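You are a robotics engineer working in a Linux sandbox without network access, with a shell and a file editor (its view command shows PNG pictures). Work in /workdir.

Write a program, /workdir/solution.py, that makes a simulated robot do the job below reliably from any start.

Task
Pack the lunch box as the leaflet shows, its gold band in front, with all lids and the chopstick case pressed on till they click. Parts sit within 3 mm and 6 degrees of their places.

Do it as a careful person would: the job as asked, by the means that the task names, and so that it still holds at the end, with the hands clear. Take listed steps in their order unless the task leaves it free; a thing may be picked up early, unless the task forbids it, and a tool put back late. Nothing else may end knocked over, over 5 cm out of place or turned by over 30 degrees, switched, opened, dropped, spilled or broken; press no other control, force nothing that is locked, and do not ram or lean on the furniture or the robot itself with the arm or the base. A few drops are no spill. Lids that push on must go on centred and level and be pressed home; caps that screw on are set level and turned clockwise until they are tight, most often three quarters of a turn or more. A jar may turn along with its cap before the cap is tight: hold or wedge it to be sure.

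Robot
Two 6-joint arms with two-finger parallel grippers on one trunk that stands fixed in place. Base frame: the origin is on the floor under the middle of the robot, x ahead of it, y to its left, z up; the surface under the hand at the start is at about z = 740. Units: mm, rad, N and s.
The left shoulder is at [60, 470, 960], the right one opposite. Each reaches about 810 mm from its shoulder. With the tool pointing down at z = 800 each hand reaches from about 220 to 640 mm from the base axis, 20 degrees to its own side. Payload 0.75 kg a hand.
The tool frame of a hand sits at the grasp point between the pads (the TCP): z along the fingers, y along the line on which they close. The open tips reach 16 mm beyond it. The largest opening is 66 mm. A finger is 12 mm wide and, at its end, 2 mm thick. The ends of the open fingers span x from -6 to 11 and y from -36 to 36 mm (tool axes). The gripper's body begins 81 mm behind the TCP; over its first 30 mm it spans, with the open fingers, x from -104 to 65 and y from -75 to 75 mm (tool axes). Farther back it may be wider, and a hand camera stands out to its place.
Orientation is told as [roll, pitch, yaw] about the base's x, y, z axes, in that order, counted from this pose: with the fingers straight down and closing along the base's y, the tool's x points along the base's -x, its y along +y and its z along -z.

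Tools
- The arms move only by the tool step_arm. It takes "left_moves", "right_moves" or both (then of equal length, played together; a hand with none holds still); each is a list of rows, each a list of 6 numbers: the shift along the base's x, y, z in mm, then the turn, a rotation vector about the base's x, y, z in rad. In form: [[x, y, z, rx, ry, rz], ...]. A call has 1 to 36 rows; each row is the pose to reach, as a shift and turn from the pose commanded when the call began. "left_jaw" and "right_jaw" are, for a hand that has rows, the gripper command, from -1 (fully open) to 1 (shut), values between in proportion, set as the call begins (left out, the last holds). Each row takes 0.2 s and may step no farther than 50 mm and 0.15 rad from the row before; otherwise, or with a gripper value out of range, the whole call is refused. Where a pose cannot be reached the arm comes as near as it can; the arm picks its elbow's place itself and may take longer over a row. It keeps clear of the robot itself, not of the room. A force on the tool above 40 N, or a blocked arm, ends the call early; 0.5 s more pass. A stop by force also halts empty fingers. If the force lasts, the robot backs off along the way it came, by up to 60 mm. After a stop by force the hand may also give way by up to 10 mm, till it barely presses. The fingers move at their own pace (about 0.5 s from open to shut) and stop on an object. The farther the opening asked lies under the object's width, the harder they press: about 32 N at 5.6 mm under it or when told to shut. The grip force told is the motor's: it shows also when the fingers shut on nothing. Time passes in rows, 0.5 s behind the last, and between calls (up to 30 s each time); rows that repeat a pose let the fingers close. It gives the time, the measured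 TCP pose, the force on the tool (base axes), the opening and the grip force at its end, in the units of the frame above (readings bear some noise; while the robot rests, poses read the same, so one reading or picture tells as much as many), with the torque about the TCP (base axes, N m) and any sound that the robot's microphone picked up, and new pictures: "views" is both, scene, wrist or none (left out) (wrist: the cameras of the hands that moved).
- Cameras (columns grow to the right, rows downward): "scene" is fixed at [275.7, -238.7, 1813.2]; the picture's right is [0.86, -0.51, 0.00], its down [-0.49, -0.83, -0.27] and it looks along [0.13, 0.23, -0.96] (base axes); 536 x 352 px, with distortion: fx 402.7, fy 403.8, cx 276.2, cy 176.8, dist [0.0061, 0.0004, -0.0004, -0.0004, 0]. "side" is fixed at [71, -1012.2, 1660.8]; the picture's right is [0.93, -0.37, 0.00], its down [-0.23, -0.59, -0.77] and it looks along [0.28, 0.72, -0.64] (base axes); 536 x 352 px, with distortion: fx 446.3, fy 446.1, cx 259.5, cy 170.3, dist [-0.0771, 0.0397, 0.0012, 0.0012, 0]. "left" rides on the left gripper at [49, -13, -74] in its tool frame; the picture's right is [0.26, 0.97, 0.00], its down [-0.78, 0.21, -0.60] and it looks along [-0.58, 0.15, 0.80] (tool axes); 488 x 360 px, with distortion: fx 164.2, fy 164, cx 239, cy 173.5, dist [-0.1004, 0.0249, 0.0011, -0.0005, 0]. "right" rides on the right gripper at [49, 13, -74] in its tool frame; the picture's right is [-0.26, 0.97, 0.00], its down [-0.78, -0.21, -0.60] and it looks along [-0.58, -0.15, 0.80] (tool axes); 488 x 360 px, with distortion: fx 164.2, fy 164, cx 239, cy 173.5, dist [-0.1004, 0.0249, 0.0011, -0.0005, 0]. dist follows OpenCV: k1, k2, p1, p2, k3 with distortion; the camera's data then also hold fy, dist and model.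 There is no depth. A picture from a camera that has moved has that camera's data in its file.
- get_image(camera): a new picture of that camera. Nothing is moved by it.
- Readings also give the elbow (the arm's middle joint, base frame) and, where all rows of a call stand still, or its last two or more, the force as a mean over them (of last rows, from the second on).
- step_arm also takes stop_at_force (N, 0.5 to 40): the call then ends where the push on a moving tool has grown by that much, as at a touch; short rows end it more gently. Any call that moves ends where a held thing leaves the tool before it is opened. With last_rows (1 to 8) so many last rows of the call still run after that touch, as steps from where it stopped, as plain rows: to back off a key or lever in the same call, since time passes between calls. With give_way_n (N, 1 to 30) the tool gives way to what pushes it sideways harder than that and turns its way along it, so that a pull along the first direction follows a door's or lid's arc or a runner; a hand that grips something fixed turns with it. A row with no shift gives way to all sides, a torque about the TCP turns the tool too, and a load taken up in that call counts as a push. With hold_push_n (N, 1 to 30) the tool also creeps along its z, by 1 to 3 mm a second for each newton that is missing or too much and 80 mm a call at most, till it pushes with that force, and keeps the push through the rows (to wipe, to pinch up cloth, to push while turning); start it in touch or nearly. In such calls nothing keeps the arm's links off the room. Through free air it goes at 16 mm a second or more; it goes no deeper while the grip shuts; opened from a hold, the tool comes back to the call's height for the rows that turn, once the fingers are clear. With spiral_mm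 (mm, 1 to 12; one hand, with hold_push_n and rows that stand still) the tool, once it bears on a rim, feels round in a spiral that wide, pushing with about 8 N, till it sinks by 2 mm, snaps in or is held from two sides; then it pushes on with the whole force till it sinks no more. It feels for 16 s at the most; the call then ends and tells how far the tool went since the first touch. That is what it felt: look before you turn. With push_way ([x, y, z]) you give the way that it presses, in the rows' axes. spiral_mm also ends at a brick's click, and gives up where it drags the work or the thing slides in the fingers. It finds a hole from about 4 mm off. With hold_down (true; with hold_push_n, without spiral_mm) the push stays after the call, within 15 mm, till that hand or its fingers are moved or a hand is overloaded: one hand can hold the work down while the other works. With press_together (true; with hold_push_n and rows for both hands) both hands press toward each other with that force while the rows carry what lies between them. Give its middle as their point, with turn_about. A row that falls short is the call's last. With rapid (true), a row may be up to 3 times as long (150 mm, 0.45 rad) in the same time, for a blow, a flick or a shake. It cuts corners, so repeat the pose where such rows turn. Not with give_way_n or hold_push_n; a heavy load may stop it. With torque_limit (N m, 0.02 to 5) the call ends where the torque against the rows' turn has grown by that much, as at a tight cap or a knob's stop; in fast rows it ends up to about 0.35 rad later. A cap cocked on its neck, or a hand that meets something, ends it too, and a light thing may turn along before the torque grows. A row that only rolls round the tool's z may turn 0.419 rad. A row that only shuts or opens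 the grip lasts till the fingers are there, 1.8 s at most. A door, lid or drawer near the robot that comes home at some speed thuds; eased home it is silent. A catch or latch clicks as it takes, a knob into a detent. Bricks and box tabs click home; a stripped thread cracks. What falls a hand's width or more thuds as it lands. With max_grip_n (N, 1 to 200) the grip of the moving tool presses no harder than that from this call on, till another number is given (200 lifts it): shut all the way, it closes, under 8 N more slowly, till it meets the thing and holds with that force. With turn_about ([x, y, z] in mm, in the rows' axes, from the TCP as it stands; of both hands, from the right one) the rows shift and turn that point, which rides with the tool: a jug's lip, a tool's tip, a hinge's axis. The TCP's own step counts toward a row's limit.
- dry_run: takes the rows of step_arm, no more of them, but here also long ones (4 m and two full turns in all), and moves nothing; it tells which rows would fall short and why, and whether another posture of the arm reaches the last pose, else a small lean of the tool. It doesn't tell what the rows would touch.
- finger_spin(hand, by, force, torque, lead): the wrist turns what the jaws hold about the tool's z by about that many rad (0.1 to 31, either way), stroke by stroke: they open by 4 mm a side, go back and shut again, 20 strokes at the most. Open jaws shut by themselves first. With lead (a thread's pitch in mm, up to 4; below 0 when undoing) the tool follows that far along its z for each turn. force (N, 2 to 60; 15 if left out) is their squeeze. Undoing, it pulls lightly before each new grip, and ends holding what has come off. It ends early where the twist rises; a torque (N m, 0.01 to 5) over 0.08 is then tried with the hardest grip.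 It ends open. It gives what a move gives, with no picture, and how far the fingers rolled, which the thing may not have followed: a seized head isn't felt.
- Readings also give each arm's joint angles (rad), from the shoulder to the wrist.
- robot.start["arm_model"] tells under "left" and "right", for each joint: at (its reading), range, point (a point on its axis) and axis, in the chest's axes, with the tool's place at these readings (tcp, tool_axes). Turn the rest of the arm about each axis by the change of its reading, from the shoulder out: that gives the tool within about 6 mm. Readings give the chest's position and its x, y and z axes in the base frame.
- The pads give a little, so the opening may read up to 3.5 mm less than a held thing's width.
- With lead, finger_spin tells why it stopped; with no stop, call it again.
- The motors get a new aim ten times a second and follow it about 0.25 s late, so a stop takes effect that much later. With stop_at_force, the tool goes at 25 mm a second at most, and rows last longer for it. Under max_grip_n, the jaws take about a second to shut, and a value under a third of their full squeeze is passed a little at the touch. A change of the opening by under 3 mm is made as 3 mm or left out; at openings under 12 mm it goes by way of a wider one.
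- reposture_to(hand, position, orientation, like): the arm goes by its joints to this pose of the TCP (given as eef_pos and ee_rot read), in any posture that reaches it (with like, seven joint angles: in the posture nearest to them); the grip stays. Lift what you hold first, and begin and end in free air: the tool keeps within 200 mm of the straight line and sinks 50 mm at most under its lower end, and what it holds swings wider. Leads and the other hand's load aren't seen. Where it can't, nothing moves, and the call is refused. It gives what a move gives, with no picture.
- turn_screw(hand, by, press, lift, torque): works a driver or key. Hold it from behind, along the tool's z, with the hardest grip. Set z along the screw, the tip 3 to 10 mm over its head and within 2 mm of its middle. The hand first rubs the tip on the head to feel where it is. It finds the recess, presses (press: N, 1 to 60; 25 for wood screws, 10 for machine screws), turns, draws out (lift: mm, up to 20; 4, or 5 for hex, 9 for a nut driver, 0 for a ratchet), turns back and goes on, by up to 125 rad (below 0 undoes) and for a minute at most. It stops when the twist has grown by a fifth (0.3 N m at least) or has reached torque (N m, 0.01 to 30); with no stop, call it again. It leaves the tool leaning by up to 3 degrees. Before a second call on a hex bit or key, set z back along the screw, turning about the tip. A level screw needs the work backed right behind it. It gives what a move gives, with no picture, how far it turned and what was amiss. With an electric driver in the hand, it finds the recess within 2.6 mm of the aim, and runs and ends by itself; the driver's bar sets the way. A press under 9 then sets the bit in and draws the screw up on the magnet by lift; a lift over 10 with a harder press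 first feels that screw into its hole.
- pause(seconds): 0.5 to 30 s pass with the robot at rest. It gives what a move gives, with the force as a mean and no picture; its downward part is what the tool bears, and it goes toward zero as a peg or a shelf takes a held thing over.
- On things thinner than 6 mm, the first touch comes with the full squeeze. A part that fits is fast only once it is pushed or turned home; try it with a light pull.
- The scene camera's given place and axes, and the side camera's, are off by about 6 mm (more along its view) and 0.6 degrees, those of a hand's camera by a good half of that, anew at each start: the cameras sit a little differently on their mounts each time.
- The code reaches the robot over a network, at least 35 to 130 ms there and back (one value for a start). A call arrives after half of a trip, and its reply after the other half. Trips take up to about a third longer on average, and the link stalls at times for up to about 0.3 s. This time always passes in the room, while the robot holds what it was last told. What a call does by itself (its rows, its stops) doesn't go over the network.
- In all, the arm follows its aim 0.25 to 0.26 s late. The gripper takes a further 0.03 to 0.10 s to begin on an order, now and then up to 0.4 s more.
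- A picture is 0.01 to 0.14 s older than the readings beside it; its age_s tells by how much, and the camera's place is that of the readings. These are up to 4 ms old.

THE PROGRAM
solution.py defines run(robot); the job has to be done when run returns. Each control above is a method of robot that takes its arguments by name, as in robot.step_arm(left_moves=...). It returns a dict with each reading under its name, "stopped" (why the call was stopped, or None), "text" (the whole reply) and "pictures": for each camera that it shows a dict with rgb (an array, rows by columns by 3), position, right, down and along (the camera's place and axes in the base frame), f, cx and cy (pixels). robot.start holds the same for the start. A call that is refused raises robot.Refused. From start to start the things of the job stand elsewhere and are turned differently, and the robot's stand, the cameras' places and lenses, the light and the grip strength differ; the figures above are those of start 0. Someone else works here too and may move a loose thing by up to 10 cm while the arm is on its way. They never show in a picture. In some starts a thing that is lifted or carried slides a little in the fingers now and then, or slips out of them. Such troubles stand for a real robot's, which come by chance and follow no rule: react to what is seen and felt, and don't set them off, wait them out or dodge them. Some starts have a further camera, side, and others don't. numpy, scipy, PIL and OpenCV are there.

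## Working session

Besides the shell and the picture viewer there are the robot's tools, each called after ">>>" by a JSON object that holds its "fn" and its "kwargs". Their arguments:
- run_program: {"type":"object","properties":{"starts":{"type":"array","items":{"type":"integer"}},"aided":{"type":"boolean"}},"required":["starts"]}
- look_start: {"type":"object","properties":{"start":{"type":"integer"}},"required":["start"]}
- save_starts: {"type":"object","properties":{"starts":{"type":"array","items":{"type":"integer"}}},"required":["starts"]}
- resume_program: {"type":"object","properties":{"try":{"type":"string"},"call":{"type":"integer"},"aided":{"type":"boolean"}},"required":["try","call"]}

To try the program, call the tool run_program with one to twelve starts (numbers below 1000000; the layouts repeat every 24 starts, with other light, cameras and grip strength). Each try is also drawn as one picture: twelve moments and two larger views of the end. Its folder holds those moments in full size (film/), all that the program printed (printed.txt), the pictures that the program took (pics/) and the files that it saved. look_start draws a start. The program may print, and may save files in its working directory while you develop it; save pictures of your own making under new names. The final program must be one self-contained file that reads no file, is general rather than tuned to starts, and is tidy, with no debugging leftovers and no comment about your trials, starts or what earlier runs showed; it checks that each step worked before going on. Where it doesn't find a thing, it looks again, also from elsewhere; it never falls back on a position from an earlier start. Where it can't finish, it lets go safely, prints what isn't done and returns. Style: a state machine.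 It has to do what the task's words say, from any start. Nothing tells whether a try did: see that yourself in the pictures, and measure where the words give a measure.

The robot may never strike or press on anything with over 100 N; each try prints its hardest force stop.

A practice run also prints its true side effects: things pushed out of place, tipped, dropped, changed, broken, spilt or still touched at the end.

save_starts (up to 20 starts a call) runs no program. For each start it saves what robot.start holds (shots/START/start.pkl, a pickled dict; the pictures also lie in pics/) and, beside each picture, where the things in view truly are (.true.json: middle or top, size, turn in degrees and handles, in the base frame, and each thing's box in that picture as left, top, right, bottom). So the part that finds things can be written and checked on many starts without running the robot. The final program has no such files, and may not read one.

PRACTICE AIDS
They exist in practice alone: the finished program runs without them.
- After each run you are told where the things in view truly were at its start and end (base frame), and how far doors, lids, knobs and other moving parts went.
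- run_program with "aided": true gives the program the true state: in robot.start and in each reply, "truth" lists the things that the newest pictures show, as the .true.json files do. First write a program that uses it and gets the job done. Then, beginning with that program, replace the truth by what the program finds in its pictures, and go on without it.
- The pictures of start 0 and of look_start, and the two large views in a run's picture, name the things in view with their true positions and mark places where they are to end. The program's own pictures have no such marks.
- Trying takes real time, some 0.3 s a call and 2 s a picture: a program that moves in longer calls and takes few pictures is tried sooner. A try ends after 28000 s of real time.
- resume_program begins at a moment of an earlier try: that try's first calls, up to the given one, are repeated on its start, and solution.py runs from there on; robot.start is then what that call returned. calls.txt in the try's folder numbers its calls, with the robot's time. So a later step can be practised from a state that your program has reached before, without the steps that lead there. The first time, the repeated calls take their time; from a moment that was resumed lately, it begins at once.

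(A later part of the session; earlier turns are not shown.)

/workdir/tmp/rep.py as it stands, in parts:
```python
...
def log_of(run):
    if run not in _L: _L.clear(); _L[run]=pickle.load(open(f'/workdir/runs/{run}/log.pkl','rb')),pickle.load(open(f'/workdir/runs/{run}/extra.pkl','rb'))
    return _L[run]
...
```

View /workdir/runs/025_start1/film.png

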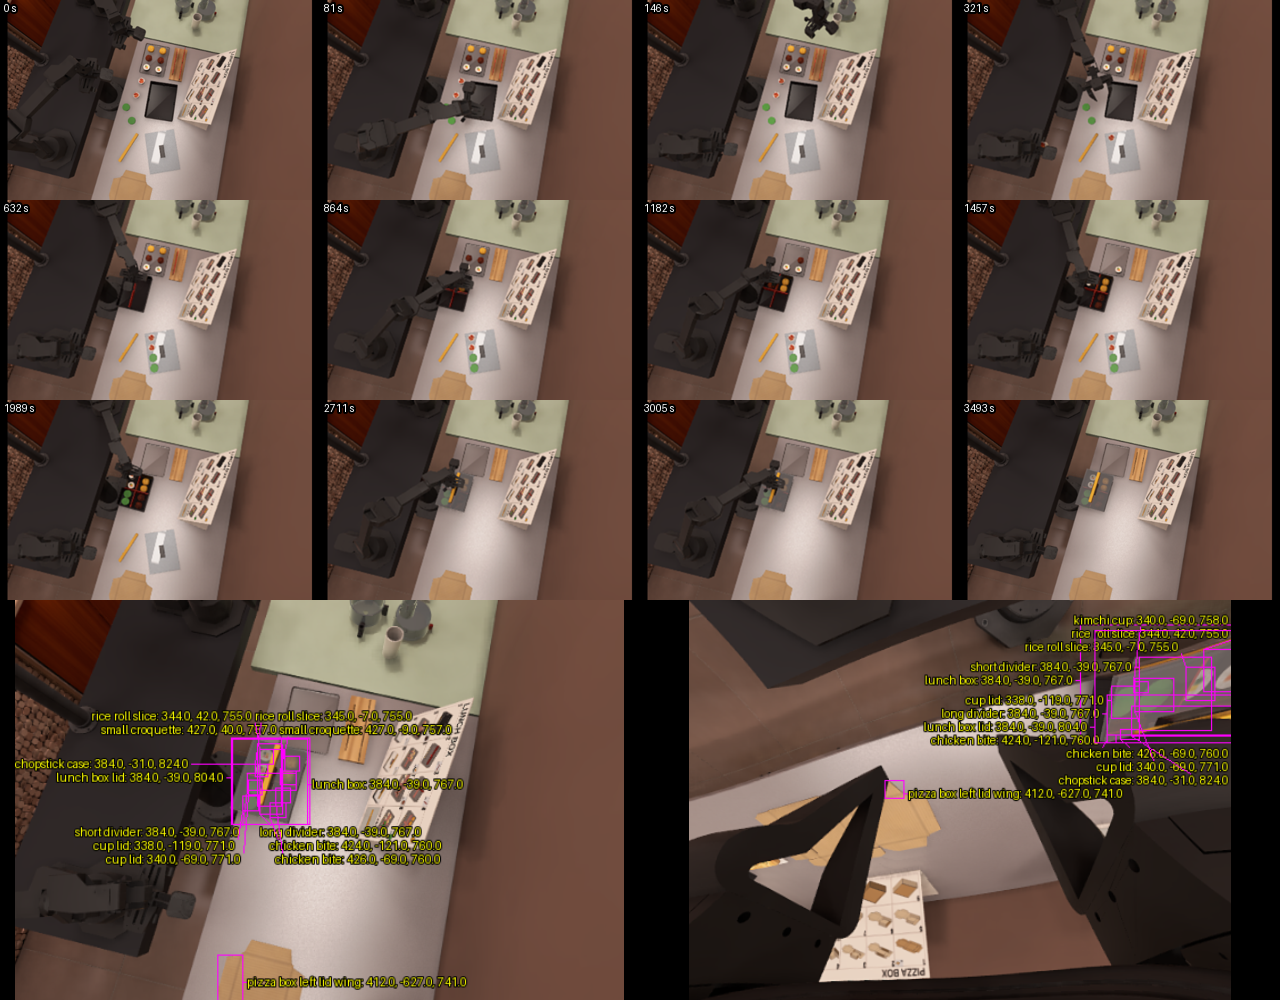

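```bash
cd /workdir/tmp && awk -F'[][ ]' '$2>=1205 && $2<=1445' ../runs/025_start1/dbg.txt | grep -v "  sink" | cut -c1-170 | head -90; awk -F'[][ ]' '$2>=1290 && $2<=1445' ../runs/025_start1/dbg.txt | grep "  sink" | cut -c1-120 | awk 'NR%3==0'
```

```text
[1205 2005s] STATE ease_in rice roll
[1205 2005s]   nudge [-1.4 -0.4  0.2] 3.8 2.8
[1206 2006s]   nudge [-0.5 -1.4  0.2] 2.5 2.2
[1207 2007s]   nudge [ 0.3 -0.9  0. ] 1.9 3.3
[1208 2008s]   nudge [ 0.5 -1.4  0. ] 1.0 2.4
[1209 2009s]   nudge [ 0.6 -0.3  0. ] 0.8 3.6
[1210 2010s]   nudge [ 0.6 -0.3  0. ] 0.8 3.0
[1211 2011s]   nudge [ 0.6 -0.2  0.2] 0.7 3.5
[1211 2011s] down [-0.6  0.2  0.7 -0.4  1.  -0.2] 3.5
[1215 2018s] STATE inspect rice roll
[1217 2019s] box left [-0.2  0.3 -0.1  0.3 -0.1 -0.1] 0.86 101 24.1
[1217 2019s] part rice roll left [-0.6 -0.5  0.3  0. ] 1.0 51
[1217 2019s]   skin rice roll [ 0.6 -0.4  0.3  0.  -0. ] 0.98
[1217 2019s] PLACED rice roll [ 0.6 -0.4  0. ] 0.1 False None
[1217 2019s] STATE next_step rice roll
[1217 2019s] STATE review box lid
[1220 2023s] box left [-1.   1.   1.1  1.1  0.9 -0.3] 0.9 137 105.6
[1220 2023s] part long divider left [-1.2 -0.9 -0.   0.2] 0.87 132
[1220 2023s] REVIEW long divider [0.6 0.6 0. ] True
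[1220 2023s] part short divider left [ 1.1  2.3 -0.1 -0.9] 0.76 109
[1220 2023s] REVIEW short divider [0.7 0.4 0. ] True
[1220 2023s] part croquette left [ 0.6  0.2 -0.1 -0. ] 1.0 56
[1220 2023s] REVIEW croquette [-0.7  0.   0. ] True
[1220 2023s] part croquette left [ 0.  -2.  -0.1  0. ] 0.95 53
[1223 2027s] box left [ 0.4  0.1  0.8 -0.4  0.9 -0.2] 0.97 73 168.9
[1223 2027s] part croquette left [-0.   0.4  0.1  0. ] 0.83 45
[1223 2027s]   skin croquette [-0.8 -0.2 -0.4 -0.   0. ] 0.93
[1223 2027s] REVIEW croquette [ 1.5 -1.2  0. ] True
[1223 2027s] part chicken bite left [-0.1 -0.4  0.   0. ] 0.88 45
[1223 2027s] REVIEW chicken bite [-1.  -1.4  0. ] True
[1223 2027s] part chicken bite left [-0.5  0.4 -0.  -0. ] 0.63 32
[1223 2027s] REVIEW chicken bite [-2.3 -0.4  0. ] True
[1223 2027s] part rice roll left [ 0.8 -0.   0.   0. ] 1.0 52
[1223 2027s] REVIEW rice roll [0.1 2.3 0. ] True
[1223 2027s] part rice roll left [-0.2 -1.6 -0.1  0. ] 1.0 34
[1223 2027s] REVIEW rice roll [ 2.3 -0.5  0. ] True
[1223 2027s] part cup lid left [ 0.2  1.4 -0.1 -0. ] 0.95 20
[1223 2027s] REVIEW cup lid [-0.  -0.7  0. ] True
[1223 2027s] part cup lid left [ 0.5 -0.6  0.  -0. ] 1.0 14
[1226 2032s] box left [-0.8 -0.3  0.9  0.9  0.   1.1] 0.86 82 113.9
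[1226 2032s] part cup lid left [0.6 0.4 0.1 0. ] 0.97 30
[1226 2032s] REVIEW cup lid [-2.9  0.4  0. ] False
[1226 2032s] STATE next_step box lid
[1226 2032s] STATE approach cup lid
[1226 2032s] plan right 1.4 [0. 0. 7.] 0.0 True
[1230 2043s] box right [ 1.3  5.6  0.3  0.5 -0.1 -1.4] 0.75 87 19.3
[1230 2043s] part cup lid right [-0.4 -0.4  0.   0. ] 1.0 29
[1230 2043s] STATE take cup lid
[1233 2046s] box right [-0.6 -0.5  0.4  0.5 -0.   0.2] 0.79 103 17.9
[1233 2046s] part cup lid right [ 0.3  0.5 -0.1 -0. ] 0.97 28
[1236 2051s]   nudge [ 0.6 -0.7  0.1] 1.6 3.5
[1237 2054s] gripped 46.7 5.5 [-0.3  0.8  1.3  0.   0.2 -0.1]
[1237 2054s] STATE ease_in cup lid
[1237 2054s]   nudge [ 0.  -2.9  0. ] 0.0 4.6
[1238 2055s]   nudge [ 0.1 -2.8 -0.2] -0.1 3.6
[1239 2056s]   nudge [ 0.8 -0.6  0.4] -0.5 3.4
[1240 2057s]   nudge [ 0.8 -0.5  0.2] -0.6 2.8
[1241 2058s]   nudge [ 0.7 -0.4  0.2] -0.7 4.0
[1242 2059s]   nudge [ 0.6 -0.2  0. ] -0.8 4.2
[1242 2059s] down [-0.6  0.2 -0.8 -1.6 -0.2 -0.2] 4.2
[1246 2066s] STATE inspect cup lid
[1248 2067s] box right [ 0.8  0.7 -0.1  0.4 -0.2 -0.5] 0.77 82 18.1
[1248 2067s] part cup lid right [-1.2 -0.2  0.1 -0. ] 0.97 32
[1248 2067s] PLACED cup lid [ 0.2 -1.1  0. ] 0.3 True None
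[1248 2067s] STATE next_step cup lid
[1248 2067s] STATE review box lid
[1251 2072s] box right [ 0.4 -1.3  0.   0.4  0.4  0.9] 0.92 127 111.7
[1251 2072s] part long divider right [ 0.1  0.3 -0.  -0.5] 0.94 125
[1251 2072s] REVIEW long divider [0.3 0.8 0. ] True
[1251 2072s] part short divider right [-0.6  2.8  0.1  0.5] 0.95 129
[1251 2072s] REVIEW short divider [0.1 1.2 0. ] True
[1251 2072s] part croquette right [-0.2 -0.1  0.   0. ] 0.83 44
[1251 2072s] REVIEW croquette [-0.6 -0.2  0. ] True
[1251 2072s] part croquette right [ 0.3 -0.3 -0.   0. ] 0.9 37
[1251 2072s] REVIEW croquette [ 1.9 -0.9  0. ] True
[1251 2072s] part chicken bite right [-0.1  0.2 -0.   0. ] 0.89 49
[1251 2072s] REVIEW chicken bite [-1.2 -1.5  0. ] True
[1251 2072s] part chicken bite right [ 0.7 -0.6  0.   0. ] 0.72 39
[1251 2072s] REVIEW chicken bite [-1.6  0.3  0. ] True
[1251 2072s] part rice roll right [ 0.   0.2  0.2 -0. ] 1.0 51
[1251 2072s] REVIEW rice roll [-0.1  2.3  0. ] True
[1251 2072s] part rice roll right [0.2 0.3 0.2 0. ] 0.93 40
[1251 2072s] REVIEW rice roll [ 2.  -0.3  0. ] True
[1251 2072s] part cup lid right [ 0.1 -0.1  0.1  0. ] 0.96 50
[1251 2072s] REVIEW cup lid [ 0.1 -0.6  0. ] True
[1251 2072s] part cup lid right [-0.2 -0.1  0.   0. ] 1.0 7
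[1254 2075s] box right [-0.2  0.8 -0.6  0.7 -0.3  0. ] 0.88 84 102.2
[1254 2075s] part cup lid right [-0.4  0.2  0.6 -0. ] 0.95 56
[1254 2075s] REVIEW cup lid [-0.  -1.5  0. ] True
[1254 2075s] STATE next_step box lid
[1292 2138s]   sink 1.5 [0.4 1.4 3. ] [-7.0, -7.2, 6.3] 27.6
[1295 2141s]   sink 6.0 [0.6 1.7 2.9] [-3.4, -4.1, 11.1] 27.6
[1298 2144s]   sink 10.5 [0.5 1.8 2.8] [-2.5, -3.1, 13.6] 27.6
[1301 2147s]   sink 15.0 [0.7 1.6 2.9] [1.7, 0.9, 17.3] 27.6
[1339 2208s]   sink 1.5 [-3.2 -0.7 -6. ] [-8.1, -9.5, 0.2] 16.8
[1342 2211s]   sink 6.0 [-3.   0.4 -7.3] [-1.9, -1.7, 3.6] 16.8
[1345 2214s]   sink 1.5 [-2.8  1.1  0.1] [-0.9, 0.2, 11.4] 16.8
[1348 2217s]   sink 6.0 [-2.6  1.3  0. ] [-8.8, -11.1, 12.2] 16.8
[1351 2220s]   sink 10.5 [-2.5  1.4 -0.1] [-7.1, -8.4, 13.6] 16.8
[1354 2223s]   sink 15.0 [-2.5  1.5 -0.2] [-6.1, -8.8, 18.2] 16.8
[1357 2226s]   sink 19.0 [-2.4  1.6 -0.2] [1.9, 2.9, 23.8] 16.8
[1360 2229s]   sink 22.0 [-2.3  1.7 -0.3] [-0.2, 0.2, 23.7] 16.8
[1363 2232s]   sink 25.0 [-2.4  1.9 -0. ] [-2.3, -2.8, 24.9] 16.8
[1366 2235s]   sink 28.0 [-2.4  1.9 -0.7] [3.2, 4.4, 28.2] 16.8
[1369 2238s]   sink 31.0 [-2.5  1.9 -0.7] [0.7, 1.9, 28.6] 16.8
[1372 2241s]   sink 34.0 [-2.4  2.  -1.7] [-7.5, -10.1, 27.9] 16.8
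[1375 2244s]   sink 37.0 [-2.3  2.  -2. ] [1.8, 2.8, 31.3] 16.8
[1397 2276s]   sink 1.5 [ 0.2  0.3 -3.2] [2.1, 3.1, 1.1] 0.0
[1400 2279s]   sink 6.0 [ 0.4  0.9 -4.4] [0.5, 0.3, 3.5] 0.0
[1403 2282s]   sink 10.5 [ 0.2  0.6 -9.3] [-1.5, -2.3, 5.3] 0.0
[1406 2285s]   sink 4.5 [-0.8  0.9  1.2] [-7.2, -9.3, 6.8] 0.0
[1409 2288s]   sink 9.0 [-0.8  1.   1. ] [-1.6, -1.4, 13.4] 0.0
[1412 2291s]   sink 13.5 [-0.8  1.   1. ] [-0.3, 0.3, 16.4] 0.0
[1415 2294s]   sink 18.0 [-0.7  1.1  1. ] [2.9, 4.0, 18.3] 0.0
[1418 2298s]   sink 22.5 [-0.7  1.1  0.9] [6.7, 7.4, 22.6] 0.0
[1421 2300s]   sink 25.5 [-0.8  1.   1. ] [-1.8, -2.4, 21.4] 0.0
[1424 2304s]   sink 28.5 [-0.9  0.9  0.9] [4.0, 4.4, 26.1] 0.0
[1427 2307s]   sink 31.5 [-0.9  0.8  0.9] [2.1, 2.7, 27.6] 0.0
[1430 2310s]   sink 34.5 [-1.   0.6  0.9] [7.9, 9.2, 30.9] 0.0
```

```bash
cd /workdir/tmp && awk -F'[][ ]' '$2>=1255 && $2<=1490' ../runs/025_start1/dbg.txt | grep -v "  sink\|nudge" | cut -c1-170 | head -70; cat > t2.py <<'E'
from rep import *
run=sys.argv[1]; L,X=log_of(run); last=None
for c in range(int(sys.argv[2]),int(sys.argv[3])):
    T=L[c][2].get('truth',[]); q=[(t['centre'],t['yaw'],t['tilt']) for t in T if t['name']==sys.argv[4]]
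    if q and q!=last: print(c,L[c][0],q,L[c][2].get('heard','')); last=q
E
python t2.py 025_start1 1330 1700 'chopstick case'
```

```text
[1257 2081s] part box lid right [ 2.   0.9 -0.3  0.7] 0.97 63
[1261 2091s] part box lid right [ 0.1 -0.1 -0.8 -0.6] 1.0 73
[1261 2091s] STATE take box lid
[1264 2094s] part box lid right [-0.1  0.2 -1.1 -0.2] 0.99 72
[1270 2104s] gripped 27.6 32.6 [-1.4 -0.4 -2.9 -0.3  0.3 -0.3]
[1272 2108s] STATE carry box lid
[1276 2118s]   fits [(0.88, 38), (0.88, 38)]
[1276 2118s] held [ 0.2 -0.  -1.   0.  -1.2  0.1] (0.88, 38) 27.6
[1276 2118s] box right [ 0.5 -0.   0.   0.  -0.  -0.5] 0.54 26 0.0
[1280 2124s]   fits [(0.95, 41), (0.95, 41)]
[1280 2124s] held [-0.1  0.  -0.   0.   0.1  0.1] (0.95, 41) 27.6
[1280 2124s] box right [ 0.2 -0.   0.   0.  -0.  -0. ] 0.4 19 0.0
[1282 2128s] over [ 0.   0.3  0.4  0.1  0.2 -0.2]
[1282 2128s] STATE set_on box lid
[1291 2137s] down [-1.   0.4  1.9  0.2  0.   0.5] 8.5
[1303 2149s] KEY heard snap
[1303 2149s] pressed [-0.7  0.6  0.8  0.4  0.2  0.4] 19.9
[1304 2151s] STATE release box lid
[1308 2157s] STATE inspect box lid
[1310 2158s] part box lid right [-0.5  0.3  0.1  0.3] 0.85 62
[1310 2158s] PLACED box lid [-0.3 -0.5  0. ] 0.2 True None
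[1310 2158s] STATE next_step box lid
[1310 2158s] STATE approach chopstick case
[1310 2158s] plan right 1.2 [ 0.  0. 14.] 0.0 True
[1313 2164s] part chopstick case right [-0.   3.4 -0.6  0.7] 0.94 156
[1316 2169s] part chopstick case right [-1.  -2.7 -0.8 -0. ] 1.0 146
[1316 2169s] STATE take chopstick case
[1319 2172s] part chopstick case right [-0.5 -0.2 -1.6 -0.1] 0.98 129
[1326 2185s] gripped 16.8 33.0 [ 0.4  0.8 -1.3  0.2 -0.9 -0.2]
[1328 2188s] STATE carry chopstick case
[1331 2195s]   fits [(0.93, 52), (0.86, 48)]
[1331 2195s] held [-0.1  1.3 -1.3 -0.1  1.  -0.2] (0.93, 52) 16.8
[1331 2195s] part box lid right [ 0.2  0.8  0.4 -0.2] 1.0 68
[1335 2201s]   fits [(0.86, 44), (0.86, 44)]
[1335 2201s] held [-0.1  0.3  0.7 -0.   0.5 -0. ] (0.86, 44) 16.8
[1335 2201s] part box lid right [-0.2 -0.7 -0.  -0.2] 0.95 19
[1337 2205s] over [-0.4 -0.1 -0.2 -0.  -0.2  0.7]
[1337 2205s] STATE set_on chopstick case
[1344 2213s] down [-1.3  1.1  2.4 -0.1  0.4  0.4] 5.5
[1377 2246s] pressed [-0.3  3.  -1.1  1.  -0.9  0.6] 35.5
[1378 2248s] STATE release chopstick case
[1382 2254s] STATE press chopstick case
[1384 2256s] part chopstick case right [-0.9  1.5 -1.   0.2] 0.98 124
[1403 2282s] contact [ 0.   0.2 -3.3] 5.3
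[1432 2312s] pressed [-0.1  0.1 -3.7] 35.0
[1435 2318s] STATE inspect chopstick case
[1437 2319s] part chopstick case right [-0.9 -1.  -0.6 -0.3] 0.98 125
[1437 2319s] PLACED chopstick case [-0.5 -1.7  5. ] 179.9 False is not clicked home
[1437 2319s] STATE next_step chopstick case
[1437 2319s] STATE approach chopstick case
[1437 2319s] plan right 1.5 [ 0.  0. 14.] 0.0 True
[1440 2323s] part chopstick case right [ 0.8  0.  -0.5  0.2] 0.93 93
[1443 2328s] part chopstick case right [-0.8 -0.1 -1.2 -0. ] 0.97 123
[1443 2328s] STATE take chopstick case
[1446 2330s] part chopstick case right [-0.1  0.3 -1.2  0. ] 0.97 126
[1451 2339s] gripped 16.8 32.8 [ 1.2  0.1 -3.6 -0.1 -0.3 -0. ]
[1453 2343s] STATE carry chopstick case
[1456 2346s]   fits [(0.93, 52), (0.91, 52)]
[1456 2346s] held [-0.   1.1 -3.8 -0.1  0.5 -0.1] (0.93, 52) 16.8
[1456 2346s] part box lid right [-0.2  1.   0.5  0.5] 1.0 68
[1460 2353s]   fits [(0.85, 46), (0.87, 46)]
[1460 2353s] held [-0.1  0.3  0.8 -0.   0.4 -0. ] (0.85, 46) 16.8
[1460 2353s] part box lid right [-0.3 -0.6 -0.  -0.1] 0.94 17
[1462 2357s] over [ 0.6 -0.4  1.   0.1 -0.1 -0.3]
[1462 2357s] STATE set_on chopstick case
[1474 2370s] down [-1.2  0.5  1.9 -0.1  0.2 -0. ] 5.6
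1330 pause [([325.0, -8.0, 872.0], 89.0, 0)] 
1332 step_arm [([386.0, -38.0, 834.0], 88.0, 1)] 
1333 step_arm [([387.0, -38.0, 835.0], 89.0, 1)] 
1336 step_arm [([386.0, -38.0, 832.0], 88.0, 1)] 
1337 step_arm [([386.0, -38.0, 836.0], 89.0, 1)] 
1338 step_arm [([386.0, -38.0, 832.0], 89.0, 1)] 
1339 step_arm [([385.0, -38.0, 827.0], 89.0, 1)] 
1341 step_arm [([385.0, -37.0, 826.0], 89.0, 1)] 
1342 step_arm [([386.0, -37.0, 826.0], 89.0, 1)] 
1343 step_arm [([386.0, -37.0, 824.0], 89.0, 1)] 
1345 step_arm [([386.0, -36.0, 824.0], 88.0, 0)] 
1361 step_arm [([386.0, -35.0, 824.0], 88.0, 0)] 
1378 step_arm [([386.0, -34.0, 826.0], 88.0, 0)] 
1379 step_arm [([386.0, -33.0, 824.0], 88.0, 0)] 
1429 step_arm [([386.0, -34.0, 824.0], 88.0, 0)] 
1433 step_arm [([385.0, -35.0, 824.0], 88.0, 0)] 
1451 step_arm [([385.0, -35.0, 824.0], 88.0, 1)] 
1452 step_arm [([383.0, -36.0, 843.0], 88.0, 1)] 
1453 step_arm [([384.0, -34.0, 836.0], 88.0, 1)] 
1454 step_arm [([324.0, -7.0, 870.0], 89.0, 1)] 
1457 step_arm [([387.0, -36.0, 836.0], 89.0, 0)] 
1458 step_arm [([384.0, -35.0, 834.0], 89.0, 0)] 
1461 step_arm [([385.0, -35.0, 834.0], 89.0, 0)] 
1462 step_arm [([387.0, -36.0, 837.0], 88.0, 1)] 
1463 step_arm [([386.0, -37.0, 833.0], 88.0, 1)] 
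1464 step_arm [([386.0, -37.0, 832.0], 88.0, 1)] 
1465 step_arm [([386.0, -36.0, 832.0], 89.0, 1)] 
1467 step_arm [([386.0, -36.0, 831.0], 89.0, 1)] 
1468 step_arm [([386.0, -37.0, 830.0], 89.0, 0)] 
1469 step_arm [([385.0, -36.0, 829.0], 89.0, 0)] 
1470 step_arm [([385.0, -35.0, 828.0], 89.0, 0)] 
1471 step_arm [([385.0, -36.0, 826.0], 89.0, 0)] 
1472 step_arm [([385.0, -35.0, 826.0], 89.0, 0)] 
1473 step_arm [([385.0, -35.0, 825.0], 89.0, 0)] 
1474 step_arm [([385.0, -35.0, 824.0], 89.0, 0)] 
1508 step_arm [([385.0, -35.0, 824.0], 88.0, 0)] 
1509 step_arm [([384.0, -35.0, 824.0], 88.0, 0)] 
1529 step_arm [([385.0, -35.0, 824.0], 88.0, 0)] 
1539 step_arm [([385.0, -35.0, 824.0], 89.0, 0)] 
1551 step_arm [([385.0, -35.0, 824.0], 88.0, 0)] 
1554 step_arm [([384.0, -35.0, 824.0], 88.0, 0)] 
1560 step_arm [([384.0, -36.0, 824.0], 88.0, 0)] 
1562 step_arm [([384.0, -36.0, 824.0], 89.0, 0)] 
1579 step_arm [([384.0, -36.0, 824.0], 88.0, 1)] 
1580 step_arm [([383.0, -37.0, 837.0], 88.0, 1)] 
1581 step_arm [([383.0, -37.0, 834.0], 88.0, 1)] 
1582 step_arm [([324.0, -5.0, 866.0], 89.0, 1)] 
1585 step_arm [([387.0, -34.0, 838.0], 88.0, 1)] 
1586 step_arm [([386.0, -35.0, 838.0], 89.0, 1)] 
1587 pause [([386.0, -35.0, 837.0], 89.0, 1)] 
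1589 step_arm [([385.0, -35.0, 832.0], 88.0, 1)] 
1590 step_arm [([386.0, -34.0, 839.0], 88.0, 2)] 
1591 step_arm [([386.0, -35.0, 838.0], 88.0, 1)] 
1592 step_arm [([386.0, -35.0, 834.0], 88.0, 1)] 
1594 step_arm [([386.0, -35.0, 831.0], 88.0, 1)] 
1595 step_arm [([386.0, -34.0, 831.0], 88.0, 2)] 
1596 step_arm [([386.0, -33.0, 831.0], 88.0, 2)] 
1597 step_arm [([386.0, -32.0, 830.0], 88.0, 2)] 
1599 step_arm [([385.0, -31.0, 828.0], 88.0, 2)] 
1600 step_arm [([385.0, -32.0, 826.0], 88.0, 2)] 
1601 step_arm [([385.0, -32.0, 825.0], 88.0, 2)] 
1602 step_arm [([385.0, -31.0, 824.0], 88.0, 1)] 
1606 step_arm [([385.0, -31.0, 824.0], 88.0, 0)] 
1623 step_arm [([385.0, -30.0, 825.0], 88.0, 0)] 
1624 step_arm [([385.0, -30.0, 824.0], 88.0, 0)] 
1644 step_arm [([385.0, -29.0, 824.0], 88.0, 0)] 
1677 step_arm [([384.0, -31.0, 824.0], 88.0, 0)] 
1695 step_arm [([384.0, -31.0, 824.0], 88.0, 2)] 
1696 step_arm [([383.0, -30.0, 839.0], 89.0, 1)] 
1697 step_arm [([382.0, -31.0, 835.0], 89.0, 1)] 
1698 step_arm [([323.0, -6.0, 865.0], 89.0, 1)] 
1699 pause [([323.0, -7.0, 866.0], 89.0, 1)] 
```

```bash
cd /workdir/tmp && cat placed.py; python placed.py 025_start1 | head -24;  python placed.py 025_start2; cat dn.py
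```

```text
"python placed.py run...: measured vs true offsets at each PLACED"
import pickle,sys,re,numpy as np
KEY={'long':'long divider','short':'short divider','croquette':'small croq','chicken':'chicken','rice':'rice','kimchi':'kimchi cup','cup':'cup lid','box':'lunch box lid','chopstick':'chopstick'}
def rel(T,key):
    b=next((t for t in T if t['name']=='lunch box'),None)
    if b is None: return []
    a=np.radians(b['yaw']); R=np.array([[np.cos(a),np.sin(a)],[-np.sin(a),np.cos(a)]]); out=[]
    for t in T:
        d=R@(np.array(t['centre'][:2])-b['centre'][:2])
        if t['name'].startswith(key) and abs(d[0])<115 and abs(d[1])<87:
            if key[:4] in('long','shor','lunc','chop'): p=np.zeros(2)
            else: p=np.array([np.sign(d[0])*(81.5 if abs(d[0])>56 else 30.5),np.sign(d[1])*42.25])
            out.append((p,d-p,(t['yaw']-b['yaw']+180)%360-180))
    return out
for run in sys.argv[1:]:
    L=pickle.load(open(f'/workdir/runs/{run}/log.pkl','rb')); base=pickle.load(open(f'/workdir/runs/{run}/extra.pkl','rb')).get('base',0)
    side=''
    for l in open(f'/workdir/runs/{run}/dbg.txt'):
        m=re.match(r'\[(\d+) .*plan (\w+)',l)
        if m: side=m[2]
        m=re.match(r'\[(\d+) \S+ PLACED (\w+)(.*)',l)
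        if m:
            T=L[int(m[1])-base][2].get('truth',[])
            print(m[1],side,m[2],m[3],' | '.join(f'{p[0]:.0f}: {d[0]:.1f},{d[1]:.1f} y{y:.0f}' for p,d,y in rel(T,KEY[m[2]])))
355 left long  divider [ 1.2 -0.2  0. ] 179.5 False None 0: 1.0,-0.0 y0
408 left short  divider [ 0.9 -0.4  0. ] 179.8 False None 0: 1.0,-0.0 y90
451 left croquette  [ 1.4 -2.3  0. ] 0.6 False is 2.6 mm and 1 degrees off its place -30: 3.5,-1.2 y-2
487 right croquette  [-0.1 -0.2  0. ] 0.1 False None -30: -0.5,0.8 y-1
527 left croquette  [ 2.6 -1.   0. ] 0.5 False is 2.8 mm and 0 degrees off its place -30: 0.5,0.8 y0 | -82: 4.5,-0.2 y0
561 left croquette  [ 2.3 -1.2  0. ] 0.6 False is 2.6 mm and 1 degrees off its place -30: -0.2,0.2 y0 | -82: 3.8,-0.6 y0
599 left croquette  [ 3.2 -1.   0. ] 0.3 False is 3.3 mm and 0 degrees off its place -30: -0.2,0.2 y0 | -82: 4.8,-0.6 y0
630 left croquette  [ 1.6 -1.2  0. ] 0.7 False None -30: 0.0,-0.3 y0 | -82: 3.0,-1.0 y1
704 right chicken  bite [ 0.8 -0.4  0. ] 0.6 False None 82: 0.1,-0.4 y-1
774 right chicken  bite [-2. -0.  0.] 0.9 False is 2.0 mm and 1 degrees off its place 82: 0.1,0.6 y0 | 30: -1.9,-0.2 y-1
810 right chicken  bite [-0.2  0.5  0. ] 0.1 False None 82: 0.1,0.6 y0 | 30: -1.0,1.8 y0
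853 left rice  roll [0.7 1.1 0. ] 0.2 False None -30: 0.9,2.2 y0
894 left rice  roll [1.2 0.  0. ] 0.1 False None -30: 0.9,2.2 y0 | -82: 2.9,1.5 y0
930 right kimchi  cup [-0.5  0.3  0. ] 1.3 False None 30: -0.1,1.3 y-171
967 right kimchi  cup [-1.8 -0.2  0. ] 1.6 False None 30: -0.1,1.3 y-171 | 82: -2.0,2.0 y-141
1035 right cup  lid [-3.   0.4  0. ] 0.3 True is 3.0 mm and 0 degrees off its place 30: -2.1,1.2 y13
1058 right cup  lid [ 1.  -1.2  0. ] 1.2 True None 30: 2.0,-0.6 y13
1130 right cup  lid [-1.1 -0.6  0. ] 0.5 True None 82: -1.0,0.0 y-41 | 30: 1.0,-0.7 y12
1182 left croquette  [ 0.3 -1.1  0. ] 0.7 False None -30: 0.0,-0.3 y0 | -82: 2.0,-2.0 y1
1217 left rice  roll [ 0.6 -0.4  0. ] 0.1 False None -30: 0.9,2.2 y0 | -82: 2.0,-1.6 y1
1248 right cup  lid [ 0.2 -1.1  0. ] 0.3 True None 82: 1.0,0.1 y-41 | 30: 1.0,-0.7 y12
1310 right box  lid [-0.3 -0.5  0. ] 0.2 True None 0: 0.0,0.0 y-180
1437 right chopstick  case [-0.5 -1.7  5. ] 179.9 False is not clicked home 0: -5.0,-1.2 y-180
1566 right chopstick  case [ 1.4 -2.1  5. ] 179.8 False is not clicked home 0: -5.0,-0.2 y-179
267 left long  divider [ 2.3 -0.1  0. ] 180.0 False None 0: 1.0,0.1 y-1
343 left short  divider [ 1.  -0.5  0. ] 179.9 False None 0: 1.0,0.1 y90
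382 left croquette  [0.7 0.  0. ] 0.1 False None -30: 1.9,-0.0 y-1
422 left croquette  [-2.  -0.9  0. ] 0.2 False is 2.1 mm and 0 degrees off its place -30: 0.9,-0.1 y-1 | -82: -0.4,0.4 y-1
456 left croquette  [ 1.4 -1.4  0. ] 0.7 False is 2.0 mm and 1 degrees off its place -30: 2.0,-1.0 y-1 | -82: 3.8,-1.1 y0
486 left croquette  [-1.3 -1.4  0. ] 0.3 False is 1.9 mm and 0 degrees off its place -30: 1.0,-1.1 y0 | -82: -0.2,-1.6 y0
516 left croquette  [ 0.6 -1.1  0. ] 0.1 False None -30: 1.9,-0.0 y-1 | -82: 2.6,0.7 y-1
588 right chicken  bite [ 0.2 -0.5  0. ] 0.8 False None 82: -0.4,-0.5 y-2
659 right chicken  bite [0.1 0.1 0. ] 0.8 False None 82: -0.4,-0.5 y-2 | 30: -0.8,0.1 y0
697 left rice  roll [-0.1  0.3  0. ] 0.0 False None -30: -0.3,0.8 y-1
737 left rice  roll [ 0.7 -0.1  0. ] 0.4 False None -82: 1.3,1.6 y0 | -30: -0.3,0.8 y-1
779 right kimchi  cup [ 0.3 -0.   0. ] 6.1 False None 30: 0.1,0.2 y-58
816 right kimchi  cup [-0.4  1.   0. ] 5.9 False None 30: 0.1,0.2 y-58 | 82: -0.8,1.5 y-120
881 right cup  lid [-0.4  1.1  0. ] 0.1 True None 30: -0.9,0.1 y79
944 right cup  lid [-1.   1.4  0. ] 0.1 True None 30: -0.9,0.1 y79 | 82: -1.7,0.4 y83
988 left croquette  [-0.8 -1.6  0. ] 0.6 False None -30: 1.0,-1.1 y0 | -82: 0.8,-1.5 y0
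1051 right box  lid [0.4 0.1 0. ] 179.9 True None 0: 0.0,0.0 y0
1110 right chopstick  case [0.3 0.4 0. ] 0.5 True None 0: 0.0,0.0 y-1
"true offsets of round parts at hover, at 'down', and after release"
from rep import *
from core import *
import re
KEY={'croquette':'small croq','chicken bite':'chicken','rice roll':'rice','kimchi cup':'kimchi cup','cup lid':'cup lid'}
for run in sys.argv[1:]:
    L,X=log_of(run); S=X['states']; b0=X.get('base',0)
    for i,(c,n,b) in enumerate(S):
        if n!='ease_in': continue
        job=harness.loads(b); p=job.part
        if not job.plan.final: continue
        c2=S[i+1][0]; pl=(p.base or p).place[0]
        def off(k):
            T=truth_at(run,k); bx=[t for t in T if t['name']=='lunch box']
            if not bx: return '?'
            B=flat_pose(*bx[0]['centre'][:2],740,np.radians(bx[0]['yaw']))
            t=min((t for t in T if t['name'].startswith(KEY[p.kind.name])),key=lambda t:length(apply(inverse(B),t['centre'])[:2]-pl[:2]))
            d=apply(inverse(B),t['centre'])[:2]-pl[:2]
            return f"{d[0]:4.1f},{d[1]:4.1f} y{(t['yaw']-bx[0]['yaw']+45)%90-45:3.0f} t{t['tilt']:2.0f} z{t['foot_top_z'][0]-744:2.0f}"
        g=job.plan.grip; lean=np.degrees(np.arccos(-g[1][2,2])); side=np.sign((job.scene.box[1].T@compose(job.goal,g)[1][:,0])[0])
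        print(run[4:],c,job.arm.side[0],p.kind.name[:7].ljust(7),f'{pl[0]:3.0f} lean{lean:3.0f} cam{side:+.0f}',S[i-1][1][:4],'|',off(c-1),'|',off(c),'|',off(c2-4),'|',off(c2-3),'|',off(c2))
```

```bash
cd /workdir/tmp && python dn.py 025_start1 025_start2 | cut -c1-190; awk -F'[][ ]' '$2>=500 && $2<=562' ../runs/025_start1/dbg.txt | cut -c1-170
```

```text
start1 439 l croquet -30 lean 10 cam-1 set_ |  2.5,-0.2 y -1 t 0 z58 |  3.5,-1.2 y -1 t 1 z 2 |  4.5,-1.2 y -1 t 1 z 0 |  3.5,-1.2 y -2 t 0 z 0 |  3.5,-1.2 y -2 t 0 z 0
start1 477 r croquet -30 lean  0 cam+1 set_ |  0.5, 0.8 y  0 t 0 z55 | -1.5, 1.8 y -1 t 0 z 9 | -0.5, 0.8 y -1 t 0 z 5 | -0.5, 0.8 y -1 t 0 z 0 | -0.5, 0.8 y -1 t 0 z 0
start1 517 l croquet -82 leannan cam-1 set_ |  4.5, 0.8 y  0 t 0 z56 |  4.5, 1.8 y  0 t 0 z 3 |  4.5,-0.2 y  0 t 0 z 0 |  4.5,-0.2 y  0 t 0 z 0 |  4.5,-0.2 y  0 t 0 z 0
start1 553 l croquet -82 lean  0 cam-1 set_ |  3.5, 0.8 y  0 t 1 z57 |  4.5, 2.8 y -1 t 1 z 5 |  4.5, 1.8 y -1 t 1 z 3 |  3.8,-0.6 y  0 t 0 z 0 |  3.8,-0.6 y  0 t 0 z 0
start1 587 l croquet -82 lean  0 cam-1 set_ |  3.7, 1.4 y  0 t 1 z57 |  2.7, 1.4 y -1 t 1 z 3 |  3.7, 0.4 y  0 t 1 z 0 |  3.7, 0.4 y  0 t 0 z 0 |  4.8,-0.6 y  0 t 0 z 0
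start1 622 l croquet -82 lean  0 cam-1 set_ |  3.7, 1.4 y  0 t 0 z57 |  2.7, 1.4 y  0 t 0 z 3 |  3.7, 1.4 y  0 t 0 z 2 |  3.0,-1.0 y  1 t 0 z 0 |  3.0,-1.0 y  1 t 0 z 0
start1 692 r chicken  82 lean  0 cam+1 set_ | -2.0, 1.6 y  0 t 0 z58 | -1.9,-0.4 y  0 t 0 z 3 | -0.9, 0.6 y -1 t 0 z 0 |  0.1,-0.4 y -1 t 0 z 0 |  0.1,-0.4 y -1 t 0 z 0
start1 765 r chicken  30 leannan cam+1 set_ | -3.0, 0.7 y  0 t 2 z54 | -1.9,-1.2 y  0 t 2 z 1 | -1.9,-0.2 y  0 t 2 z 0 | -1.9,-0.2 y  0 t 0 z 0 | -1.9,-0.2 y -1 t 0 z 0
start1 798 r chicken  30 leannan cam+1 set_ | -3.0, 0.7 y  1 t 0 z54 | -3.9,-0.3 y  1 t 1 z 2 | -1.0, 1.8 y  0 t 0 z 0 | -1.0, 1.8 y  0 t 0 z 0 | -1.0, 1.8 y  0 t 0 z 0
start1 843 l rice ro -30 lean  0 cam-1 set_ |  1.8, 3.2 y  0 t 1 z58 |  0.8, 3.2 y  0 t 0 z 3 |  0.9, 2.2 y  0 t 1 z 2 |  0.9, 2.2 y  0 t 0 z 0 |  0.9, 2.2 y  0 t 0 z 0
start1 882 l rice ro -82 lean  0 cam-1 set_ |  3.9, 1.5 y  0 t 1 z54 |  1.9, 1.4 y  0 t 0 z 1 |  2.9, 1.5 y  0 t 0 z 0 |  2.9, 1.5 y  0 t 0 z 0 |  2.9, 1.5 y  0 t 0 z 0
start1 924 r kimchi   30 lean  0 cam+1 set_ | -0.1, 2.3 y  9 t 1 z56 | -0.1, 1.3 y  9 t 1 z 3 | -0.1, 1.3 y  9 t 1 z 3 | -0.1, 1.3 y  9 t 0 z 0 | -0.1, 1.3 y  9 t 0 z 0
start1 955 r kimchi   82 lean  0 cam+1 set_ | -2.0, 2.0 y 38 t 1 z57 | -1.0, 1.0 y 38 t 0 z 3 | -2.0, 2.0 y 39 t 1 z 1 | -2.0, 2.0 y 39 t 0 z 0 | -2.0, 2.0 y 39 t 0 z 0
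start1 1046 r cup lid  30 lean  0 cam+1 take | -2.1, 1.2 y 13 t 0 z22 | -2.0, 0.2 y 13 t 0 z22 |  2.0,-0.6 y 13 t 0 z22 |  2.0,-0.6 y 13 t 0 z22 |  2.0,-0.6 y 13 t 0 z22
start1 1170 l croquet -82 lean  0 cam-1 set_ |  2.0,-1.0 y  0 t 0 z58 |  1.0,-1.0 y  0 t 1 z 2 |  2.0,-2.0 y  1 t 1 z 0 |  2.0,-1.0 y  1 t 0 z 0 |  2.0,-2.0 y  1 t 0 z 0
start1 1205 l rice ro -82 lean  0 cam-1 set_ |  2.9, 0.5 y  1 t 1 z56 |  1.9, 1.4 y  1 t 1 z 3 |  1.9,-0.6 y  0 t 0 z 0 |  2.0,-1.6 y  1 t 0 z 0 |  2.0,-1.6 y  1 t 0 z 0
start1 1237 r cup lid  82 lean  0 cam+1 take | -2.0, 1.0 y-41 t 0 z22 | -2.0,-0.0 y-41 t 0 z22 |  1.0, 0.1 y-41 t 0 z22 |  1.0, 0.1 y-41 t 0 z22 |  1.0, 0.1 y-41 t 0 z22
start2 376 l croquet -30 lean 10 cam-1 set_ |  3.9, 0.2 y -1 t 0 z60 |  1.9,-0.0 y -1 t 0 z 5 |  1.9,-0.0 y -1 t 0 z 5 |  2.0,-1.0 y -1 t 0 z 0 |  1.9,-0.0 y -1 t 0 z 0
start2 412 l croquet -82 leannan cam-1 set_ | -0.3,-0.6 y -1 t 0 z57 | -0.3,-0.6 y -1 t 0 z 3 | -0.4, 0.4 y -1 t 0 z 0 | -0.4, 0.4 y -1 t 0 z 0 | -0.4, 0.4 y -1 t 0 z 0
start2 444 l croquet -82 leannan cam-1 set_ |  3.5, 1.8 y -1 t 1 z56 |  1.5, 1.6 y -1 t 1 z 3 |  2.6, 0.7 y  0 t 0 z 0 |  3.0,-1.5 y  0 t 0 z 0 |  3.8,-1.1 y  0 t 0 z 0
start2 478 l croquet -82 leannan cam-1 set_ |  0.6, 0.5 y -1 t 1 z57 | -0.4, 0.4 y -1 t 0 z 4 |  0.7,-0.5 y  0 t 0 z 0 |  0.7,-0.5 y -1 t 0 z 0 | -0.2,-1.6 y  0 t 0 z 0
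start2 508 l croquet -82 leannan cam-1 set_ |  2.6, 0.7 y  0 t 0 z58 |  1.7,-0.4 y -1 t 0 z 2 |  2.6, 0.7 y -1 t 0 z 0 |  2.0,-1.6 y  0 t 0 z 0 |  2.6, 0.7 y -1 t 0 z 0
start2 579 r chicken  82 lean  0 cam+1 set_ | -1.5, 0.3 y -1 t 0 z58 | -1.4,-0.7 y -1 t 0 z 4 | -1.5, 0.3 y -1 t 0 z 2 | -0.5, 0.4 y -1 t 0 z 0 | -0.4,-0.5 y -2 t 0 z 0
start2 647 r chicken  30 lean  0 cam+1 set_ | -0.8, 0.1 y  0 t 0 z57 | -0.7,-0.9 y  0 t 0 z 4 | -0.8, 0.1 y  0 t 1 z 1 | -0.8, 0.1 y  0 t 0 z 0 | -0.8, 0.1 y  0 t 0 z 0
start2 689 l rice ro -30 leannan cam-1 set_ | -0.3, 0.8 y -1 t 1 z56 | -1.3, 0.7 y -1 t 0 z 1 | -0.3, 0.8 y -1 t 0 z 0 | -0.3, 0.8 y -1 t 0 z 0 | -0.3, 0.8 y -1 t 0 z 0
start2 729 l rice ro -82 lean  0 cam-1 set_ |  0.3, 1.5 y  0 t 0 z56 |  0.2, 2.5 y  0 t 0 z 3 |  1.3, 1.6 y  0 t 1 z 2 |  1.3, 1.6 y  0 t 0 z 0 |  1.3, 1.6 y  0 t 0 z 0
start2 768 r kimchi   30 lean 20 cam+1 set_ |  0.1, 0.2 y 32 t 1 z58 | -0.7,-1.9 y 32 t 0 z 4 |  0.1, 0.2 y 32 t 1 z 1 |  0.1, 0.2 y 32 t 0 z 0 |  0.1, 0.2 y 32 t 0 z 0
start2 806 r kimchi   82 lean  0 cam+1 set_ | -0.7, 0.5 y-30 t 1 z56 | -1.6,-0.6 y-30 t 1 z 4 | -1.8, 1.4 y-30 t 1 z 1 | -0.8, 1.5 y-30 t 0 z 0 | -0.8, 1.5 y-30 t 0 z 0
start2 976 l croquet -82 leannan cam-1 set_ |  1.6, 0.6 y -1 t 1 z57 |  0.6, 0.5 y -1 t 0 z 4 |  0.7,-0.5 y -1 t 0 z 0 |  0.1,-2.9 y  0 t 0 z 0 |  0.8,-1.5 y  0 t 0 z 0
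[500 898s] part croquette left [-0.1  0.3 -0.  -0. ] 1.0 56
[500 898s]   skin croquette [-0.3 -0.1  0.   0.  -0. ] 0.95
[504 906s]   nudge [-0.6 -0.5 -0.2] 2.6 2.5
[505 909s] gripped 40.9 5.7 [ 0.   0.8  0.7  0.1 -0.2 -0.3]
[507 912s] STATE carry croquette
[510 917s]   skin croquette [-0.6  0.  -0.5  0.1 -0.5] 0.91
[510 917s] held [-0.6  0.   0.1  0.   0.  -0.9] skin 40.9
[510 917s] box left [-1.8 -3.6 -0.9 -0.9  0.4 -1. ] 0.93 51 5.3
[514 923s]   skin croquette [-0.   0.  -0.   0.1 -0.5] 0.9
[514 923s] held [-0.   0.   0.1 -0.  -0.  -0.1] skin 40.9
[514 923s] box left [ 0.1 -2.7 -1.2 -0.3  0.4  0.3] 0.88 67 16.2
[516 927s] over [-0.1 -0.4 -0.2  0.2  0.2  0. ]
[516 927s] STATE set_down croquette
[517 930s] STATE ease_in croquette
[517 930s]   nudge [-0.6  0.5  0.2] 3.8 2.4
[518 931s]   nudge [ 0.6 -1.   0.2] 1.5 2.8
[519 932s]   nudge [ 0.6 -1.1  0.3] 1.3 3.1
[520 933s]   nudge [ 0.6 -1.1 -0.2] 1.1 2.6
[521 934s]   nudge [ 0.3  0.3 -0.2] 0.6 3.2
[521 934s] down [-0.3 -0.3  0.6 -0.3  0.3  0.2] 3.2
[525 941s] STATE inspect croquette
[527 942s] box left [ 1.   1.4 -0.3 -0.3  0.3 -1. ] 0.97 105 22.2
[527 942s] part croquette left [-1.1 -2.8  0.1  0. ] 0.72 36
[527 942s]   skin croquette [ 2.6 -1.1  0.4  0.   0. ] 0.92
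[527 942s] PLACED croquette [ 2.6 -1.   0. ] 0.5 False is 2.8 mm and 0 degrees off its place
[527 942s] STATE next_step croquette
[527 942s] STATE approach croquette
[527 942s] plan left 5.7 [ 0.   0.  13.5] 0.0 True
[530 946s] box left [-0.1  0.2 -0.3 -0.3  0.2 -0. ] 0.95 101 20.1
[530 946s] part croquette left [-0.1 -0.4  0.1  0. ] 0.7 35
[530 946s]   skin croquette [-0.  -0.   0.1 -0.  -0. ] 0.93
[530 946s] STATE take croquette
[533 948s] box left [ 0.2 -0.2 -0.3 -0.4  0.2 -0.1] 0.95 97 20.1
[533 948s] part croquette left [-0.1 -0.5  0.1  0. ] 0.69 33
[533 948s]   skin croquette [-0.1  0.1  0.1  0.  -0. ] 0.92
[536 955s]   nudge [1.5 0.7 0.6] 1.5 5.7
[537 956s]   nudge [1.2 0.7 0.7] 1.3 5.1
[538 957s]   nudge [1.1 0.7 0.9] 1.2 6.3
[539 959s] gripped 41.2 4.8 [-0.5  0.6 -0.2  0.9 -0.3  0.6]
[541 963s] STATE carry croquette
[544 966s]   skin croquette [-1.7  0.1 -0.1  0.3 -0.5] 0.91
[544 966s] held [-1.7  0.1  0.3 -0.  -0.  -0.1] skin 41.2
[544 966s] box left [ 0.2 -1.4 -1.4 -0.3  0.3  0.4] 0.92 47 5.6
[548 972s]   skin croquette [-0.4 -0.1  0.   0.7 -0.4] 0.9
[548 972s] held [-0.4 -0.1  0.7  0.  -0.   0. ] skin 41.2
[548 972s] box left [ 0.1 -0.4 -1.6 -0.3  0.3 -0. ] 0.92 68 17.7
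[552 980s] over [-0.4  0.6  1.  -0.2 -0.1  0.2]
[552 980s] STATE set_down croquette
[553 983s] STATE ease_in croquette
[553 983s]   nudge [-0.8  0.4  0.2] 5.2 3.5
[554 984s]   nudge [-0.6  0.3  0.2] 4.9 3.4
[555 985s]   nudge [ 0.1 -0.5  0.2] 3.1 3.2
[555 985s] down [-0.1  0.5  3.1  0.2  0.3 -0.2] 3.2
[559 992s] STATE inspect croquette
[561 993s] box left [ 0.5  2.1 -0.4 -0.1  0.2 -1. ] 0.95 104 21.8
[561 993s] part croquette left [-1.3 -2.6  0.1  0. ] 0.84 42
[561 993s]   skin croquette [ 2.3 -1.2  0.7 -0.   0. ] 0.93
[561 993s] PLACED croquette [ 2.3 -1.2  0. ] 0.6 False is 2.6 mm and 1 degrees off its place
[561 993s] STATE next_step croquette
[561 993s] STATE approach croquette
[561 993s] plan left 5.7 [ 0.   0.  13.5] 0.0 True/workdir/tmp/dn.py:20: RuntimeWarning: invalid value encountered in arccos
  g=job.plan.grip; lean=np.degrees(np.arccos(-g[1][2,2])); side=np.sign((job.scene.box[1].T@compose(job.goal,g)[1][:,0])[0])
```

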